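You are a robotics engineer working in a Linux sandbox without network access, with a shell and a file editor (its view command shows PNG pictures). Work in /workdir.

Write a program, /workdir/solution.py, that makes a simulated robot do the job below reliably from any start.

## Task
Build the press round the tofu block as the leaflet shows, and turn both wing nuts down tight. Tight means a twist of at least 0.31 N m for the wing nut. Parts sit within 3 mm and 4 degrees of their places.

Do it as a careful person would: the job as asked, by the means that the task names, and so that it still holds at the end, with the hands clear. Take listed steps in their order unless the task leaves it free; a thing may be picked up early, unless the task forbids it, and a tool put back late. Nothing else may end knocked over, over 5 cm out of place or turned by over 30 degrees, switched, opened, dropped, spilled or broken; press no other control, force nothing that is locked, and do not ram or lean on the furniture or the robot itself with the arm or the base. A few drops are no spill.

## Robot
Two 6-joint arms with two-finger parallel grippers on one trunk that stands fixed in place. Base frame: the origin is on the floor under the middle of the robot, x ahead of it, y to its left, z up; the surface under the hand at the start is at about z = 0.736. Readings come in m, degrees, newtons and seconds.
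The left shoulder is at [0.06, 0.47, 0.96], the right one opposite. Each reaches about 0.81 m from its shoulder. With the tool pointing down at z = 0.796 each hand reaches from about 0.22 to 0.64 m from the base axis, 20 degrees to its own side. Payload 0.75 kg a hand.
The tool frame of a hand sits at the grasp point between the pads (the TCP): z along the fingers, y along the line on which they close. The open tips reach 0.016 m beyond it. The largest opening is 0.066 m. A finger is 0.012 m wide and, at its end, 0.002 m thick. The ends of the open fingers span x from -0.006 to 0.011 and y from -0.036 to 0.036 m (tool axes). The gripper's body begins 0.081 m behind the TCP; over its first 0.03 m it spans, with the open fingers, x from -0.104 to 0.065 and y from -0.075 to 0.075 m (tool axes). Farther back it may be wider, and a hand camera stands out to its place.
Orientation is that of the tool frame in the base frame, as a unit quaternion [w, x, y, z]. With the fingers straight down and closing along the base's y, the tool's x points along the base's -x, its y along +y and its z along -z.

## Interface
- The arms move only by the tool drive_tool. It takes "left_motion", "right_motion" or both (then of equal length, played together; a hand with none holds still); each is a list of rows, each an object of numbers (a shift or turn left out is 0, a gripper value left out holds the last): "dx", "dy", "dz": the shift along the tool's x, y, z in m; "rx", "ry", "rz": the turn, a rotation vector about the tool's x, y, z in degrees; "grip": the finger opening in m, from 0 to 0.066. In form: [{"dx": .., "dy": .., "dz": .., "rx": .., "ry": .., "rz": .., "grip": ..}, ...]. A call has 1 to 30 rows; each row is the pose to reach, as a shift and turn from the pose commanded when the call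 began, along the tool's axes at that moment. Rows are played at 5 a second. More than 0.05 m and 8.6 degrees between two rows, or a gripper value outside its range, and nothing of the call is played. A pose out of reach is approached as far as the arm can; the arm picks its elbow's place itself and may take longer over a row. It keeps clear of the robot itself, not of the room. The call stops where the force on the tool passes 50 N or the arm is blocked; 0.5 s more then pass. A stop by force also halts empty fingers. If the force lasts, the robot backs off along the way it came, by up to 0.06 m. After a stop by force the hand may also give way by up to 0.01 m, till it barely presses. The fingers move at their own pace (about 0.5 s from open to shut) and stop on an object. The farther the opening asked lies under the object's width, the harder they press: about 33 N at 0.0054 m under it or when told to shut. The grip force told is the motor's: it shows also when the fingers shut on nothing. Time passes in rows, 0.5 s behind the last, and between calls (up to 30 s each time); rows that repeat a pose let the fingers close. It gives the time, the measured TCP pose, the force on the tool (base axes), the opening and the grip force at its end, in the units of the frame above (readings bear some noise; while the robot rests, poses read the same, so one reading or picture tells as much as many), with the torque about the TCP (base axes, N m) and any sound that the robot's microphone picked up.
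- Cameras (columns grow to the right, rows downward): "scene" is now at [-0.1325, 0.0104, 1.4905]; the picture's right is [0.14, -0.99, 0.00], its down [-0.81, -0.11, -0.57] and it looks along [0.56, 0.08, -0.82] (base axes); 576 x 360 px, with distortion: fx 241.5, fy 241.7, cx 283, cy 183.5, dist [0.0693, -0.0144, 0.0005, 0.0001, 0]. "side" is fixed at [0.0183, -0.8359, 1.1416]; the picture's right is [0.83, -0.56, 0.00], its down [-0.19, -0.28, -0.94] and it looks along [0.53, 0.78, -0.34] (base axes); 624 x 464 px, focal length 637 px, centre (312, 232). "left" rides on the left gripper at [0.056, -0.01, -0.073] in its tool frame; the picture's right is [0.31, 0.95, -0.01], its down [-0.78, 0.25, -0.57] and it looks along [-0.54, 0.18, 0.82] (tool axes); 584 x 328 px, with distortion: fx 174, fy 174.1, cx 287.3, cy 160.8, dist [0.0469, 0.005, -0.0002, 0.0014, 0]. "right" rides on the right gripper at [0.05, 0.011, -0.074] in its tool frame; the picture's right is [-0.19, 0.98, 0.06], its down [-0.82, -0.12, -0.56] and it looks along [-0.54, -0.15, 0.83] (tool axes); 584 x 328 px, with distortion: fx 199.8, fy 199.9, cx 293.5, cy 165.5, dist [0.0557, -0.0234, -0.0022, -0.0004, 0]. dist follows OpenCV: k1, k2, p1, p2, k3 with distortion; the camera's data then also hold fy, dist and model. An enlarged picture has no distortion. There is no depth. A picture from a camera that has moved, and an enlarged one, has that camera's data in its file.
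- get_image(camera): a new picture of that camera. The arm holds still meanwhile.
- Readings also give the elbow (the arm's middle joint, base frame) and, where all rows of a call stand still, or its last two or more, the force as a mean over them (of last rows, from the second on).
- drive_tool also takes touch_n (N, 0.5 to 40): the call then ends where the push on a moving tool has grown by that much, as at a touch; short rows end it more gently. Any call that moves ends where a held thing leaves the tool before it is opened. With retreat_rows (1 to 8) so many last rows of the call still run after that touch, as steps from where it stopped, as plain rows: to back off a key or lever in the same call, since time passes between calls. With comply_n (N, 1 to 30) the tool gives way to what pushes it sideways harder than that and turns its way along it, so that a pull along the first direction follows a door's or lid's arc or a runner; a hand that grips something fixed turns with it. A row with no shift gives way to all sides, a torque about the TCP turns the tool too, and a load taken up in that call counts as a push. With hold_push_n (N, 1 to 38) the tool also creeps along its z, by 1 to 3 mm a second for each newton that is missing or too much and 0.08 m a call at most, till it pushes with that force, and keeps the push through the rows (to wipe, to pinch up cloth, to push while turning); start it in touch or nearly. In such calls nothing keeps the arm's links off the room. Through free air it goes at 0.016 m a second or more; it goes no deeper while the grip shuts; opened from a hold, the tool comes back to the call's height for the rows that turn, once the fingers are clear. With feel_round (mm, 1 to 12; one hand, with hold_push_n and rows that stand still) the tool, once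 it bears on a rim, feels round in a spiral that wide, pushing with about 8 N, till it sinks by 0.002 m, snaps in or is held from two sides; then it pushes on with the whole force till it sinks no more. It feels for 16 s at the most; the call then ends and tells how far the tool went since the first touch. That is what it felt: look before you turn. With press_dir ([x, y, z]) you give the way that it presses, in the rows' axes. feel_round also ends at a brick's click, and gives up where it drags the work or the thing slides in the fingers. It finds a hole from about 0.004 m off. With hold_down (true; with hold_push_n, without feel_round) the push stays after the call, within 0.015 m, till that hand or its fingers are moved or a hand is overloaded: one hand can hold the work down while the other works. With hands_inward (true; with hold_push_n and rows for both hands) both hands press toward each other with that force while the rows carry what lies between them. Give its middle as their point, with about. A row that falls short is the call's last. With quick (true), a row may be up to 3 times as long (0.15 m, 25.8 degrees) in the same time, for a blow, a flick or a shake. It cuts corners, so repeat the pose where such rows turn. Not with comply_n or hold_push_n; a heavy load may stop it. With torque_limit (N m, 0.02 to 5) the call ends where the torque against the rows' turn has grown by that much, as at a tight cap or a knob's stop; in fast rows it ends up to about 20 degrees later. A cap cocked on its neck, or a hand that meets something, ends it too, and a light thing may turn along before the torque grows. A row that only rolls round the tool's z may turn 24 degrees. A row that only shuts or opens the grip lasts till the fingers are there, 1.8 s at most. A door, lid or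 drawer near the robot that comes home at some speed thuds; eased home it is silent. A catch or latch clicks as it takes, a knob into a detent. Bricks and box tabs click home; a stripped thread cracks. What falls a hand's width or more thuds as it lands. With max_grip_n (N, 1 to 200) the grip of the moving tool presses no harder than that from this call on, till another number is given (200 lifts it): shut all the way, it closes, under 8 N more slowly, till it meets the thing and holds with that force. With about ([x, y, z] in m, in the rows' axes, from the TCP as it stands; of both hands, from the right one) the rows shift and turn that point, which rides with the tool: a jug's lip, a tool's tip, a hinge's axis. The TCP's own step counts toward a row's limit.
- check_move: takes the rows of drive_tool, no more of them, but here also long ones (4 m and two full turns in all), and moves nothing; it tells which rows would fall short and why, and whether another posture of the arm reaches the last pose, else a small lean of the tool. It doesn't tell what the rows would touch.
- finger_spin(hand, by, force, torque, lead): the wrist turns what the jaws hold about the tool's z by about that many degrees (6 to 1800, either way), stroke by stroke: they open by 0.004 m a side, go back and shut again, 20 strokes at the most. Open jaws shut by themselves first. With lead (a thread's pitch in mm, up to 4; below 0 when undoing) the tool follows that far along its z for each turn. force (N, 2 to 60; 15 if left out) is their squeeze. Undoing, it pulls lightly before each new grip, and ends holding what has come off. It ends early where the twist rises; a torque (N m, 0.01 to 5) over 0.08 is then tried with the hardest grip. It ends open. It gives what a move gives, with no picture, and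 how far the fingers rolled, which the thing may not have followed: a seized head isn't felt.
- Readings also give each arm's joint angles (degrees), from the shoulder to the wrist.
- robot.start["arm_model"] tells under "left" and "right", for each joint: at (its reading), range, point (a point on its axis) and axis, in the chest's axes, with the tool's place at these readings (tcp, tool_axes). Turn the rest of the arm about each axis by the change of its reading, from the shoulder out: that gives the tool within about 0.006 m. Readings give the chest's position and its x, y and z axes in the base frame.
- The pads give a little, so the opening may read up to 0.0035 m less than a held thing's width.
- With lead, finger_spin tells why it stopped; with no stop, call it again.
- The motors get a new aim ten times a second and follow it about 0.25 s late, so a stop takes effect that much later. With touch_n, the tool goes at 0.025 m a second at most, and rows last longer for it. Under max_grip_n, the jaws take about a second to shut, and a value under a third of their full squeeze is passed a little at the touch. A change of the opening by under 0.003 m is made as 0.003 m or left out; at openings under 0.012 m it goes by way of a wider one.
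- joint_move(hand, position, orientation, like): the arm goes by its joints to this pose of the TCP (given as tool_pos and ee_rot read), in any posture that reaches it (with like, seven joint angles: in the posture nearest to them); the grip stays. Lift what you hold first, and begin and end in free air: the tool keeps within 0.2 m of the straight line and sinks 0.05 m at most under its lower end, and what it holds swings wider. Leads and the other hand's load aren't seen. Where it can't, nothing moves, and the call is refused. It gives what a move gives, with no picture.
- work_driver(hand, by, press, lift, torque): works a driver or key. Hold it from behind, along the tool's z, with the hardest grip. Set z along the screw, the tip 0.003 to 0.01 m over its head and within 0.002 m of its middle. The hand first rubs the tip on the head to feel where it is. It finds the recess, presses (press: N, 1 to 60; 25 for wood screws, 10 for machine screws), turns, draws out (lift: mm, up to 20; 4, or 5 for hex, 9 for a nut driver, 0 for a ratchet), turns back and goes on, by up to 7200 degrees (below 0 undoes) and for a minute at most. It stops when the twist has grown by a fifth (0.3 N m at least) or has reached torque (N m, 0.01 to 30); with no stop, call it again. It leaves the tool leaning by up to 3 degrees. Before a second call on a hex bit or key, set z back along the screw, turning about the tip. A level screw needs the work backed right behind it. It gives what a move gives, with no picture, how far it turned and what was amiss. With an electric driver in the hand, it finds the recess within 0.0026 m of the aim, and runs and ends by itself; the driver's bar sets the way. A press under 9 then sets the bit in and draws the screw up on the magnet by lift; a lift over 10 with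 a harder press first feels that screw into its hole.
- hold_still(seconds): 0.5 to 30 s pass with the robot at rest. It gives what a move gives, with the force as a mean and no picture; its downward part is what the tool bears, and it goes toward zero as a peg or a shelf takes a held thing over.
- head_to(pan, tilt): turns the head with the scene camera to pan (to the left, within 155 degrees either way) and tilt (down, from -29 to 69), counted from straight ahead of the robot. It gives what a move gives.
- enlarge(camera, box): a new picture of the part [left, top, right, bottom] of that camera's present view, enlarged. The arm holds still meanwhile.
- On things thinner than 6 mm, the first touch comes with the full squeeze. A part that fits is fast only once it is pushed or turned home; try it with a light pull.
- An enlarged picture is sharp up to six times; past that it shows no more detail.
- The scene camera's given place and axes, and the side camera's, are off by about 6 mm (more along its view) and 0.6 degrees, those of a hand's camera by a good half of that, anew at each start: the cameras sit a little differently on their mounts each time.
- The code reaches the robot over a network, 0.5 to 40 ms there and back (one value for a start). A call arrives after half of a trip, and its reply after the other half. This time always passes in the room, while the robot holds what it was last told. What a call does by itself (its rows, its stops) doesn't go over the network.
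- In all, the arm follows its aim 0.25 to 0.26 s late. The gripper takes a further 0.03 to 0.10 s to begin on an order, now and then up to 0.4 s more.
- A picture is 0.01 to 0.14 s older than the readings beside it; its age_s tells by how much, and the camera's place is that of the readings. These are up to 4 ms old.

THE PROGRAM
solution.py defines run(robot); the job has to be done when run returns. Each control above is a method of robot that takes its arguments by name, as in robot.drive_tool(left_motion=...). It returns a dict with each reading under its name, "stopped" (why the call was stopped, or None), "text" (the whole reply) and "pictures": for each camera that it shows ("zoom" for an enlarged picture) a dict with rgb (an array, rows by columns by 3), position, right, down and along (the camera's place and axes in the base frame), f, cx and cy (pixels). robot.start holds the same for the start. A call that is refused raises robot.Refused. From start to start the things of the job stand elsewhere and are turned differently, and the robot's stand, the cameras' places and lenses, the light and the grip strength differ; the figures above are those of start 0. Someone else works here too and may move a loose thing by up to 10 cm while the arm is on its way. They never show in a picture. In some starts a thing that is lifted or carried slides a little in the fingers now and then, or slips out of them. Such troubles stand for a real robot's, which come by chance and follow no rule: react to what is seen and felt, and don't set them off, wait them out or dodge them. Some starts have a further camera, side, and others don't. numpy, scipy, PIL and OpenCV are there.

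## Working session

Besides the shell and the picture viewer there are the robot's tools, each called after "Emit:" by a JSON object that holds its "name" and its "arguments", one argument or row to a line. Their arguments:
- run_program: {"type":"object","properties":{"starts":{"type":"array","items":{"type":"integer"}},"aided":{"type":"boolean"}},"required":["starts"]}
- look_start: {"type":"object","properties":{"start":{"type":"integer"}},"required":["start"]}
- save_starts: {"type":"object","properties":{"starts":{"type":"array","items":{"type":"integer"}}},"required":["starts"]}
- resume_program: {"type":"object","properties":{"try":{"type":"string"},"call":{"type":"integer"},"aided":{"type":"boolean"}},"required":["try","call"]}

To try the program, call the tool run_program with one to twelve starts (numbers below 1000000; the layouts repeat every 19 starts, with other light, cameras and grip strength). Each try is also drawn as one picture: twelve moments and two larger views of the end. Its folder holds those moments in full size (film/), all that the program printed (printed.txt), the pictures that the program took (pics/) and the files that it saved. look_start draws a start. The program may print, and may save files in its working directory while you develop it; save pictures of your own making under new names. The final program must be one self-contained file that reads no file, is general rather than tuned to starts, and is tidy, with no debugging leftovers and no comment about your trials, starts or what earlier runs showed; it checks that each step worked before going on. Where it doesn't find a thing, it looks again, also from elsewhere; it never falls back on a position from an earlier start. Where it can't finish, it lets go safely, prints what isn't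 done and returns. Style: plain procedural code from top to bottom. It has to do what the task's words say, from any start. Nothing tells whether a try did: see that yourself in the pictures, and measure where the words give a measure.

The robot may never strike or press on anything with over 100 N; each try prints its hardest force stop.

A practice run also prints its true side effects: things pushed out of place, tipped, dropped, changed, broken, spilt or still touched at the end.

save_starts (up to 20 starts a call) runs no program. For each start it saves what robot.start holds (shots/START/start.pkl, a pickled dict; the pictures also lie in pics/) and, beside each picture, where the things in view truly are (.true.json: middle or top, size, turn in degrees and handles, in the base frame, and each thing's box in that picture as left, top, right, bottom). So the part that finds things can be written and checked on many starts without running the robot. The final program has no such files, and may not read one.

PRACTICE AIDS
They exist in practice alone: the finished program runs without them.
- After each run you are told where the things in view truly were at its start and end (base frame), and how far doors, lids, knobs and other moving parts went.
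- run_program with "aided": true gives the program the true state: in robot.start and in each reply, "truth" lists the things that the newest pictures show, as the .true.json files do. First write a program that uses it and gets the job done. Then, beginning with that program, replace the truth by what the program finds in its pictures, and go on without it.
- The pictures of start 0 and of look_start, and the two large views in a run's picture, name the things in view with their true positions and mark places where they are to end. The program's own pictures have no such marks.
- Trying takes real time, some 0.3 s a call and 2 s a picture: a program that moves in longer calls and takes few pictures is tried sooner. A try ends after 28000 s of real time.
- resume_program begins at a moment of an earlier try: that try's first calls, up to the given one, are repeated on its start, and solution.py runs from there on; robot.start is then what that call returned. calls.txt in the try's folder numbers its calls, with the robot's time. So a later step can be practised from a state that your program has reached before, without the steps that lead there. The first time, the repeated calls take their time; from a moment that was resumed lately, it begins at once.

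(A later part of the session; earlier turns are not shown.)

```bash
cd /workdir && cat src/g_*.py src/i_*.py src/j_*.py
```

```text
# ---------------------------------------------------------------- looking

PART_COUNTS = {"tofu": 1, "wide side": 2, "plate": 1, "narrow side": 2, "bar": 1, "wide end": 2, "narrow end": 2,
               "collar": 2, "nut": 2}
WORK_AREA = (0.24, 0.85, -0.6, 0.6)
UPPER_ARM_SHAPE, FOREARM_SHAPE = box_shape((-35, -45, 0), (95, 45, 335)), box_shape((-32, -35, -310), (32, 35, 25))


def hand_body(arm, margin=1.5 * MM):
    return dict(shape=gripper_shape(arm["opening"], arm["mount"][:3, 3]), pose=hand_pose(arm), margin=margin)


def finger_body(arm):
    body = hand_body(arm, 0.8 * MM)
    body["shape"]["solids"] = body["shape"]["solids"][:4]
    return body


def arm_bodies(cell):
    bodies = []
    for arm in cell["arms"]:
        frames = twist(arm["error"][WHOLE], MIDDLE) @ arm_frames(arm, arm["joints"])
        bodies += [hand_body(arm, 3 * MM), dict(shape=UPPER_ARM_SHAPE, pose=frames[1]),
                   dict(shape=FOREARM_SHAPE, pose=frames[3])]
    return bodies


def enlarged(cell, name, pose, points):
    """An enlarged picture in which that camera, at that pose, shows these points."""
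    picture = cell["robot"].start["pictures"][name]
    whole = np.array(picture["rgb"].shape[1::-1])
    pixels = project(dict(pose=pose, f=picture["f"], centre=(picture["cx"], picture["cy"])), points)[0]
    size = whole * np.clip((np.ptp(pixels, axis=0) / whole).max(), 1 / 6, 0.98)
    corner = np.clip((pixels.min(0) + pixels.max(0) - size) / 2, 0, whole - size)
    return cell["robot"].enlarge(camera=name, box=np.r_[corner, corner + size].astype(int).tolist())["pictures"]["zoom"]


def scene_view(cell, points):
    scene = cell["scene"]
    view = make_view(enlarged(cell, "scene", scene["pose"], points), scene["grey"], scene["pose"])
    view["hiding"] = arm_bodies(cell)
    return view


def hand_view(cell, arm, points=None):
    side, pose = arm["side"], hand_pose(arm) @ arm["mount"]
    if points is None:
        picture = cell["robot"].get_image(camera=side)["pictures"][side]
    else:
        picture = enlarged(cell, side, pose, points)
    view = make_view(picture, arm["grey"], pose)
    view.update(hiding=[finger_body(arm)], joints=arm["joints"])
    return view


def table_views(cell):
    near, far = WORK_AREA[:2]
    return [scene_view(cell, box_corners((near, y - 0.3, TABLE), (far, y + 0.3, TABLE + 0.03))) for y in (-0.3, 0, 0.3)]


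def fit_hand(arm, own_views, other_views, bodies, freedoms, others=()):
    """A fit in which the hand may be elsewhere than thought. Gives the tool's pose and the doubt about it."""
    joints = own_views[0]["joints"]
    tool = dict(pose=true_pose(arm, joints))
    riders = [tool] + [body for body in bodies if body is arm["held"]]
    for view in own_views:
        view["pose"], view["hiding"][0]["pose"] = tool["pose"] @ arm["mount"], tool["pose"]
        riders += [view, view["hiding"][0]]
    effects = error_effects(arm, joints)
    free = freedom(riders, tool["pose"][:3, 3], effects @ arm["doubt"] @ effects.T)
    fit(own_views + other_views, bodies, [free] + freedoms, others)
    return tool["pose"], free["doubt"]


def resize(cell, size):
    cell.update(size=size, shapes=part_shapes(size))
    for part in cell["parts"]:
        part["shape"] = cell["shapes"][part["kind"]]


def find_base(cell, views):
    """Finds the base; how far off it seems tells the size of all the parts."""
    eye = cell["scene"]["pose"][:3, 3]
    found = []
    for size in np.arange(0.93, 1.14, 0.05) * MM:
        for base in search(views[1:2], part_shapes(size)["base"], [shift(Z * TABLE)], WORK_AREA, [], 1):
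            fit(views, [base], [freedom([base], base["pose"][:3, 3], [0.02, 0.01, 0.02, 0, 0, DEG])])
            factor = (eye[2] - TABLE) / (eye[2] - base["pose"][2, 3])
            base["pose"][:3, 3] = eye + (base["pose"][:3, 3] - eye) * factor
            found.append(dict(base, kind="base", size=size * factor))
    cell["base"] = max(found, key=lambda base: base["match"], default=dict(match=0))
    if cell["base"]["match"] < 0.7:
        raise Failed("the base was not found")
    cell["parts"] = [cell["base"]]
    resize(cell, cell["base"]["size"])


def find_parts(cell, views):
    for kind, count in PART_COUNTS.items():
        for _ in range(count - len(parts_of(cell, kind))):
            rest = shift(Z * (TABLE + 4 * MM * (kind == "tofu")))
            found = search(views, cell["shapes"][kind], [rest], WORK_AREA,
                           [part for part in cell["parts"] if part["kind"] != "dish"])
            if found and found[0]["match"] > 0.75:
                cell["parts"].append(dict(found[0], kind=kind))
            if cell["fixtures"]: print('  search', kind, [('%.2f' % f['match'], (f['pose'][:3, 3] / MM).round()) for f in found[:2]])


def find_dish(cell):
    """Finds the dish under the tofu, and its size, unless it shows better where it was."""
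    tofu, known = parts_of(cell, "tofu")[0], parts_of(cell, "dish")
    cell["parts"] = [part for part in cell["parts"] if not among(part, known)]
    view = scene_view(cell, centre_of(tofu) + ring_ways(8) * 0.11)
    pose = shift(Z * (TABLE - tofu["pose"][2, 3])) @ tofu["pose"]
    dishes = [dict(kind="dish", shape=finished(dish_shape(), size * MM), pose=pose) for size in np.arange(0.93, 1.13, 0.02)]
    for dish in dishes:
        fit([view], [dish], [sliding(dish, 8 * MM, 5 * DEG)], cell["parts"])
    print('  dish', [round(d['match'], 2) for d in known + dishes])
    cell["parts"].append(max(known + dishes, key=lambda dish: dish["match"]))
    cell["parts"][-1].update({"home": dish["home"] for dish in known if "home" in dish})


def parts_of(cell, kind):
    return [part for part in cell["parts"] if part["kind"] == kind]


def press_parts(cell):
    return [cell["base"]] + cell["built"]


def loose_parts(cell):
    return [part for part in cell["parts"] if not among(part, press_parts(cell))]


def lookout_joints(arm):
    """High poses from which a hand's camera sees its side of the table."""
    side = np.sign(arm["shoulder"][1])
    poses = []
    for x, y, tilt, aside, spin in ((0.42, 0.33, 0, 0, -130), (0.58, 0.33, 15, 15, -60), (0.52, 0.18, 20, -20, 0),
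                                    (0.42, 0.08, 25, 15, 70), (0.36, 0.17, 0, -10, 140)):
        bearing = np.arctan2(side * y - arm["shoulder"][1], x - arm["shoulder"][0])
        poses.append(level_pose((x, side * y, TABLE + 0.21), bearing) @ turn(np.r_[aside, -tilt, 0] * DEG)
                     @ turn(Y * np.pi) @ turn(-Z * side * spin * DEG))
    return joints_for(arm, np.array(poses))


def relearn(arm, sightings, stretch):
    forget_error(arm, slice(None))
    forget_error(arm, STRETCH, stretch)
    for view, free in sightings:
        tool = view["pose"] @ inverse(arm["mount"])
        learn_error(arm, view["joints"], tool, free["doubt"])
        forget_error(arm, LOCAL)


def calibrate(cell, scene_views):
    """Finds where the cameras truly sit, how the arms err, and how large the parts truly are."""
    parts, sightings = cell["parts"], []
    for arm in cell["arms"]:
        views = []
        for joints in lookout_joints(arm):
            follow(cell, [(arm, [joints])], 0.045)
            views.append(hand_view(cell, arm))
        park(cell)
        on_tool = [dict(view, pose=arm["mount"], hiding=[]) for view in views]
        fit(on_tool, [dict(finger_body(arm), pose=np.eye(4), margin=0)],
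            [freedom(on_tool, arm["mount"][:3, 3], [3 * MM] * 3 + [0.25 * DEG] * 3)])
        arm["mount"] = on_tool[0]["pose"]
        good = []
        for least, view in itertools.product((0.7, 0.55, 0.45), views):
            if not among(view, good):
                tool, doubt = fit_hand(arm, [view], [], parts, [])
                if view["match"] > least:
                    learn_error(arm, view["joints"], tool, doubt)
                    forget_error(arm, LOCAL, 4)
                    good.append(view)
        if len(good) < 3:
            raise Failed(f"the {arm['side']} hand's camera did not find the parts")
        sightings.append([(view, freedom([view] + view["hiding"], view["hiding"][0]["pose"][:3, 3],
                                         [2 * MM] * 3 + [0.5 * DEG] * 3)) for view in good])
    head = freedom(scene_views + [cell["scene"]], cell["base"]["pose"][:3, 3], [2 * MM] * 3 + [0.6 * DEG] * 3)
    fit(scene_views + [view for own in sightings for view, _ in own], parts,
        [head] + [free for own in sightings for _, free in own] + [sliding(part, 2 * MM, 2 * DEG) for part in parts[1:]],
        rounds=4, guess=False)
    for arm, own in zip(cell["arms"], sightings):
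        relearn(arm, own, 1)
    factor = 1 / (1 + np.mean([arm["error"][STRETCH] for arm in cell["arms"]]))
    for thing in parts + scene_views + [cell["scene"]] + [view for own in sightings for view, _ in own]:
        thing["pose"] = stretched(thing["pose"], factor)
    resize(cell, cell["size"] * factor)
    for arm, own in zip(cell["arms"], sightings):
        relearn(arm, own, 0.2)


def survey(robot):
    start = robot.start
    cell = {"robot": robot, "arms": [new_arm(start, side) for side in SIDES], "parts": [], "built": [], "fixtures": [],
            "pulled": False, "dish moves": 0}
    for arm in cell["arms"]:
        arm["grey"] = table_grey(start["pictures"][arm["side"]], TABLE)
        take_command(cell, arm)
    follow(cell, [(arm, [parked_joints(arm)]) for arm in cell["arms"]], 0.045)
    robot.head_to(pan=0, tilt=50)
    picture = robot.get_image(camera="scene")["pictures"]["scene"]
    cell["scene"] = dict(pose=camera_pose(picture), grey=table_grey(picture, TABLE))
    views = table_views(cell)
    find_base(cell, views)
    find_parts(cell, views)
    calibrate(cell, views)
    find_dish(cell)
    robot_frame = twist(np.mean([arm["error"][WHOLE] for arm in cell["arms"]], 0), MIDDLE)
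    cell["front"] = carry_points(robot_frame, (0.225, 0, TABLE)) * [1, 1, 0] + Z * TABLE
    cell["fixtures"] = [dict(shape=box_shape((-400, -700, 0), corner), pose=shift(cell["front"]))
                        for corner in ((5, 700, 15), (-44, 700, 140))]
    return cell


def centre_of(body):
    return carry_points(body["pose"], Z * body["shape"]["top"] / 2)


def set_poses(bodies, poses):
    for body, pose in zip(bodies, poses):
        body["pose"] = pose


def wider_and_wider(members):
    """Yields how widely to search. A long part is also tried farther along, since its long edges suit anywhere."""
    yield from (1, 4)
    for slide in (-0.035, 0.035) * int(members[0]["shape"]["span"] > 0.04):
        motion = shift(slide * members[0]["pose"][:3, 0])
        set_poses(members, [motion @ member["pose"] for member in members])
        yield 4


def look(cell, arm, target, spread, axes=np.eye(3), about=None):
    """Fits the hand, the target and the parts round it to new pictures. Tells whether the target was there.

    spread is how far the target is likely to have shifted and turned, along these axes and about that point.
    """
    middle, base = centre_of(target), cell["base"]
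    radius = max(target["shape"]["span"] + 0.03, 0.06)
    frame = middle + ring_ways(8) * radius
    own = [hand_view(cell, arm)] + ([hand_view(cell, arm, middle + ring_ways(8) * 0.045)] if radius < 0.07 else [])
    scene = scene_view(cell, np.r_[frame + Z * 0.02, frame - Z * 0.06])
    near = [part for part in cell["parts"] if length(centre_of(part) - middle) < 0.15 + part["shape"]["span"]]
    press, before = press_parts(cell), [part["pose"] for part in cell["parts"]]
    best, members = dict(match=0.62, poses=before), press if target is base else [target]
    for factor in wider_and_wider(members):
        freedoms = [sliding(part, 0.5 * MM, 0.4 * DEG) for part in near if not among(part, [target, base])]
        if target is not base:
            freedoms.append(freedom(press, base["pose"][:3, 3], factor * np.r_[1.5 * MM, 1.5 * MM, 0, 0, 0, 0.6 * DEG]))
        freedoms.append(freedom(members, middle if about is None else about, factor * np.array(spread), axes))
        hand = fit_hand(arm, own, [scene], near, freedoms, [part for part in cell["parts"] if not among(part, near)])
        if target["match"] > best["match"] + 0.05 and target["seen"] > 12:
            best = dict(match=target["match"], hand=hand, poses=[
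                part["pose"] if part["match"] > 0.6 or among(part, press) else pose
                for part, pose in zip(cell["parts"], before)])
        set_poses(cell["parts"], before)
        if best["match"] > 0.88:
            break
    set_poses(cell["parts"], best["poses"])
    target["match"] = best["match"]
    if "hand" in best:
        learn_error(arm, arm["joints"], *best["hand"])
    return "hand" in best


def refit(cell, views, members, far, angle):
    """Fits parts that slide together, widening the search where needed. Tells whether the first of them was there."""
    lead, before = members[0], [part["pose"] for part in members]
    best = dict(match=0.7, poses=before)
    for factor in wider_and_wider(members):
        fit(views, members, [freedom(members, lead["pose"][:3, 3], factor * np.r_[far, far, 0, 0, 0, angle])],
            [part for part in cell["parts"] if not among(part, members)])
        if lead["match"] > best["match"] + 0.05 or lead["seen"] < 8:
            best = dict(match=lead["match"], poses=[part["pose"] for part in members])
        set_poses(members, before)
        if best["match"] > 0.9:
            break
    set_poses(members, best["poses"])
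    lead["match"] = best["match"]
    return best["poses"] is not before


def find_press_again(cell, views):
    base, press = cell["base"], press_parts(cell)
    for found in search(views, base["shape"], [shift(Z * TABLE)], WORK_AREA, loose_parts(cell), 4):
        motion = turned_like(found["pose"], base["pose"]) @ inverse(base["pose"])
        set_poses(press, [motion @ part["pose"] for part in press])
        if refit(cell, views, press, 3 * MM, 2 * DEG):
            return
    raise Failed("the base was not found")


def review(cell):
    """Looks over the table with the arms away, and finds again whatever is not where it was thought to be."""
    park(cell)
    views, press = table_views(cell), press_parts(cell)
    if not refit(cell, views, press, 2 * MM, 1.5 * DEG):
        find_press_again(cell, views)
    loose = loose_parts(cell)
    before = [part["pose"] for part in loose]
    cell["parts"] = press + [part for part in loose_parts(cell)
                             if refit(cell, views, [part], 3 * MM, 3 * DEG) or part["kind"] == "dish"]
    print('  review', *['%s %.2f %s%s' % (p['kind'], p['match'], (difference(b, p['pose']) / U6)[[0, 1, 5]], '' if among(p, cell['parts']) else ' LOST') for p, b in zip(loose, before) if p['match'] < .88 or length(difference(b, p['pose'])[:3]) > 1.5 * MM])
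    tofu_lost = not parts_of(cell, "tofu")
    find_parts(cell, views)
    if tofu_lost and parts_of(cell, "tofu"):
        find_dish(cell)


# ---------------------------------------------------------------- taking a part and setting it down

def grip_force(part):
    return 9 if part["kind"] == "tofu" else 200


def part_ends(part):
    return np.array([-X, X]) * 0.8 * part["shape"]["corners"][:, 0].max()


def load_ends(arm):
    return carry_points(arm["hold"], part_ends(arm["held"]))


def see_load(cell, arm, factor=1):
    """Sees how the load sits in the fingers now; factor widens the search. Tells whether it was seen."""
    part, tool = arm["held"], hand_pose(arm)
    if part["kind"] == "tofu":
        part["shape"] = finished(tofu_shape(np.clip(arm["opening"] / cell["size"], 40, 50)), cell["size"])
    part["pose"] = tool @ arm["hold"]
    spread = factor * np.r_[1.5 * MM, 0.5 * MM, 1.5 * MM, 1 * DEG, 2.5 * DEG, 0.7 * DEG]
    seen = arm["opening"] > 1.5 * MM and look(cell, arm, part, spread, tool[:3, :3], carry_points(tool, Z * 0.012))
    arm["hold"] = inverse(hand_pose(arm)) @ part["pose"]
    return seen


def look_at_lying(cell, arm, part, far, angle):
    """Sees where a part lies. Its turn doesn't show if it is round, and is then left as it was."""
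    before = part["pose"]
    if not look(cell, arm, part, [far, far, 0, 0, 0, angle]):
        raise Failed(f"the {part['kind']} is not where it was")
    if part["kind"] == "collar":
        part["pose"] = shift(part["pose"][:3, 3] - before[:3, 3]) @ before
    if length((part["pose"] - before)[:3, 3]) > 0.01:
        raise Failed(f"the {part['kind']} has been moved")


def close_round(cell, arm, part, grip, force):
    """Comes down from above the part and shuts the fingers on it."""
    goal, tips = part["pose"] @ grip["pose"], FINGERTIP + np.array([-Y, Y]) * grip["opening"] / 2
    for tolerance in (2.8 * MM, 4 * MM):
        line_up(cell, arm, shift(Z * min(grip["depth"] + 8 * MM, HOVER - 3 * MM)) @ goal, tips, 1.5 * MM)
        step_to(cell, arm, shift(Z * 5 * MM) @ goal, tips)
        sink(cell, arm, goal, tips, 1.2 * MM)
        centre(cell, arm, goal, tips, 1.2 * MM, 0.5)
        miss = difference(hand_pose(arm), goal)
        if length(miss[:3]) < tolerance:
            break
    else:
        raise Failed(f"the fingers did not get round the {part['kind']}")
    set_grip(cell, arm, 0, force)
    print('   pick miss', miss / U6, 'opening', arm["opening"] / MM, 'of', grip["width"] / MM)
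    if arm["opening"] < 0.8 * grip["width"] - 4 * MM:
        raise Failed(f"the fingers missed the {part['kind']}")
    arm.update(held=part, hold=inverse(hand_pose(arm)) @ part["pose"], taken_from=part["pose"])


def take_hold(cell, arm, part, grip, force):
    park(cell, arm)
    arm["grip"], cell["last grips"] = grip["opening"], [(part, grip["pose"])]
    travel(cell, arm, joints_for(arm, shift(Z * HOVER) @ part["pose"] @ grip["pose"]))
    look_at_lying(cell, arm, part, 3 * MM, 3 * DEG)
    if not len(pick_options(cell, arm, part, subset(grip, None))["cost"]):
        raise Failed(f"the {part['kind']} has shifted")
    close_round(cell, arm, part, grip, force)


def check_load(cell, arm, factor=1):
    """Looks at the load, and fails if it has slid so far that the fingers barely have it."""
    if not see_load(cell, arm, factor):
        raise Failed(f"the {arm['held']['kind']} is not seen in the fingers")
    if carry_points(inverse(arm["hold"]), FINGERTIP)[2] > arm["shallowest"]:
        raise Failed(f"the {arm['held']['kind']} has slid in the fingers")


def pick_up(cell, arm, part, grip):
    take_hold(cell, arm, part, grip, grip_force(part))
    arm["hold"] = inverse(grip["settled"]) @ grip["pose"] @ arm["hold"]
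    arm["shallowest"] = carry_points(grip["pose"], FINGERTIP)[2] + 0.5 * grip["depth"] + 2 * MM
    rise(cell, arm)
    forget_error(arm, LOCAL, 3)
    check_load(cell, arm, 2)


def let_go(cell, arm, hover=HOVER):
    """Stops pressing, opens the fingers as far as there is room, and draws them off along their faces."""
    part, pose = arm["held"], hand_pose(arm)
    slack = np.minimum(arm["command"], arm["joints"] + leads(arm, arm["joints"]).mean(0))
    play(cell, [(arm, [np.where(np.arange(6) == 1, slack, arm["command"])])])
    if part:
        part.update(pose=pose @ arm["hold"], shape=cell["shapes"].get(part["kind"], part["shape"]))
    openings = np.clip(arm["opening"] + np.r_[9, 26, 16, 12, 7] * MM, 0.013, OPEN)
    set_grip(cell, arm, openings[room_costs(arm, np.array([pose] * 5), openings, obstacles(cell), 0.012).argmin()])
    arm["held"] = None
    print('      opened', arm['opening'] / MM)
    move_straight(cell, arm, shift(hover * (Z - pose[2, 1] * pose[:3, 1])) @ pose, 5 * MM)
    forget_error(arm, LOCAL, 3)


def set_down(cell, arm, spot):
    goal, ends = spot @ inverse(arm["hold"]), load_ends(arm)
    travel(cell, arm, np.clip(joints_for(arm, shift(Z * HOVER) @ goal), LOWEST, HIGHEST))
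    step_to(cell, arm, shift(Z * 8 * MM) @ goal, ends)
    sink(cell, arm, goal, ends)
    let_go(cell, arm)


def put_away(cell, arm, near):
    """Stands the load at a free spot near that pose, or the tofu on its dish; else puts it back where it was."""
    part = arm["held"]
    part["pose"] = near = level_pose(np.r_[near[:2, 3], TABLE], yaw_of(near))
    if part["kind"] == "tofu":
        spots = np.array([dish["pose"] @ level_pose(Z * DISH_FLOOR * MM, yaw)
                          for dish in parts_of(cell, "dish") for yaw in (0, np.pi)]).reshape(-1, 4, 4)
    else:
        spots = free_motions(cell, [part]) @ near
    costs = hand_costs(arm, spots @ inverse(arm["hold"]), arm["opening"] + 0.02, obstacles(cell, part), 7 * MM)
    costs += 30 * np.linalg.norm((spots - near)[:, :3, 3], axis=1) + 3 * np.linalg.norm((spots - near)[:, :3, 0], axis=1)
    spot = spots[costs.argmin()] if np.isfinite(costs).any() else arm["taken_from"]
    set_down(cell, arm, spot)
    part["pose"] = twist(difference(spot, part["pose"]) * [1, 1, 0, 0, 0, 1], spot[:3, 3]) @ spot


def stage(cell, plan):
    """Slides or carries a part to another spot on the table."""
    arm, part, grip, spot = plan["arm"], plan["part"], plan["grip"], plan["spot"]
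    if plan["slide"]:
        take_hold(cell, arm, part, grip, min(grip_force(part), 20))
        part.setdefault("home", part["pose"])
        offsets = [inverse(part["pose"]) @ other["pose"] for other in plan["group"]]
        follow(cell, [(arm, joints_for(arm, shift(Z * MM) @ plan["tools"]))], 6 * MM, False)
        let_go(cell, arm)
        set_poses(plan["group"], twist(difference(spot, part["pose"]) * [1, 1, 0, 0, 0, 1], spot[:3, 3]) @ spot @ offsets)
    else:
        pick_up(cell, arm, part, grip)
        put_away(cell, arm, spot)
    review(cell)


def press_on(cell, arm, part, tool):
    """Presses the shut fingertips on the part, in that pose of the tool."""
    park(cell, arm)
    arm["grip"], touch = 0.0, inverse(part["pose"]) @ tool
    travel(cell, arm, joints_for(arm, shift(Z * 0.015) @ tool))
    look_at_lying(cell, arm, part, 3 * MM, 3 * DEG)
    goal = part["pose"] @ touch
    line_up(cell, arm, shift(Z * 7 * MM) @ goal, [FINGERTIP], 1.5 * MM)
    sink(cell, arm, goal, [FINGERTIP], -2 * MM)
    step_to(cell, arm, hand_pose(arm), [FINGERTIP], False, 0.027 * length((goal[:3, 3] - arm["shoulder"])[:2]) ** 2)
    print('   pressing', difference(goal, hand_pose(arm)) / U6, cell['robot'].last[arm['side'] + '_contact_force'])


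def drag(cell, plan):
    arm, part = plan["arm"], plan["part"]
    press_on(cell, arm, part, plan["tool"])
    path = straight_path(arm, plan["drag"] @ hand_pose(arm))
    follow(cell, [(arm, path + np.eye(6)[1] * 1.2 * DEG)], 4 * MM, False)
    part["pose"] = plan["drag"] @ part["pose"]
    rise(cell, arm)
    review(cell)

# ---------------------------------------------------------------- bringing the base within reach

def rod_grip(cell, arm, poses):
    """The best grip low on the nearer rod for taking the base through these poses, and its cost."""
    base = cell["base"]
    end = np.sign(base["pose"][:3, 0] @ Y * arm["shoulder"][1])
    grips = pinch_poses(np.r_[end * ROD_X, 0, 45] * cell["size"],
                        *combinations(range(0, 360, 10), (25, 35, 45, 52), [0], (0, 180))) @ shift(Z * 8 * MM)
    costs = sum(hand_costs(arm, pose @ grips, 0.036, obstacles(cell, base) + [dict(base, pose=pose)], 0.012)
                for pose in poses)
    return grips[costs.argmin()], costs.min()


def base_track(cell, goal):
    return np.array([between(cell["base"]["pose"], goal, share) for share in np.linspace(0, 1, 9)])


def best_stand(cell):
    """Where both arms reach over the base best, with the fewest parts in the way there."""
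    base, options = cell["base"], []
    yaw = np.sign(yaw_of(base["pose"])) * 90 * DEG
    for y in np.arange(-0.07, 0.011, 0.005):
        track = base_track(cell, level_pose(cell["front"] + (0.126, y, 0), yaw))
        blockers = [part for part in cell["parts"][1:] if gaps(base["shape"], track[1:], [part]).min() < 8 * MM]
        options.append((len(blockers) + 30 * abs(y + 0.035), track, blockers))
    return min(options, key=lambda option: option[0])[1:]


def pull_base(cell):
    base = cell["base"]
    track, blockers = best_stand(cell)
    for part in blockers:
        group = with_dish(cell, part)
        motions = free_motions(cell, group, [dict(base, pose=pose) for pose in track])
        plan = staging_plan(cell, group, motions, 0)
        print('ASIDE', part['kind'], plan['cost'])
        if not np.isfinite(plan["cost"]):
            raise Failed(f"the {part['kind']} is in the base's way")
        stage(cell, plan)
    grips = []
    for arm in cell["arms"]:
        grip, cost = rod_grip(cell, arm, track[::2])
        if not np.isfinite(cost):
            raise Failed("the rods can't be reached")
        grips.append(grip)
        arm["grip"] = 0.036
        travel(cell, arm, joints_for(arm, shift(Z * HOVER) @ base["pose"] @ grip))
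        if not look(cell, arm, base, [3 * MM, 3 * MM, 0, 0, 0, 2 * DEG]):
            raise Failed("the base is not where it was")
        move_straight(cell, arm, base["pose"] @ grip, 8 * MM)
        set_grip(cell, arm, 0, 15)
    follow(cell, [(arm, joints_for(arm, track[1:] @ grip)) for arm, grip in zip(cell["arms"], grips)], 6 * MM, False)
    for arm, grip in zip(cell["arms"], grips):
        print(difference(hand_pose(arm), track[-1] @ grip) / U6)
    base["pose"] = shift(np.mean([difference(track[-1] @ grip, hand_pose(arm))[:3] * [1, 1, 0]
                                  for arm, grip in zip(cell["arms"], grips)], 0)) @ track[-1]
    for arm in cell["arms"]:
        set_grip(cell, arm, 0.036)
        rise(cell, arm)
    if not look(cell, cell["arms"][1], base, [6 * MM, 6 * MM, 0, 0, 0, 3 * DEG]):
        raise Failed("the base did not follow")
    cell["pulled"] = True
```

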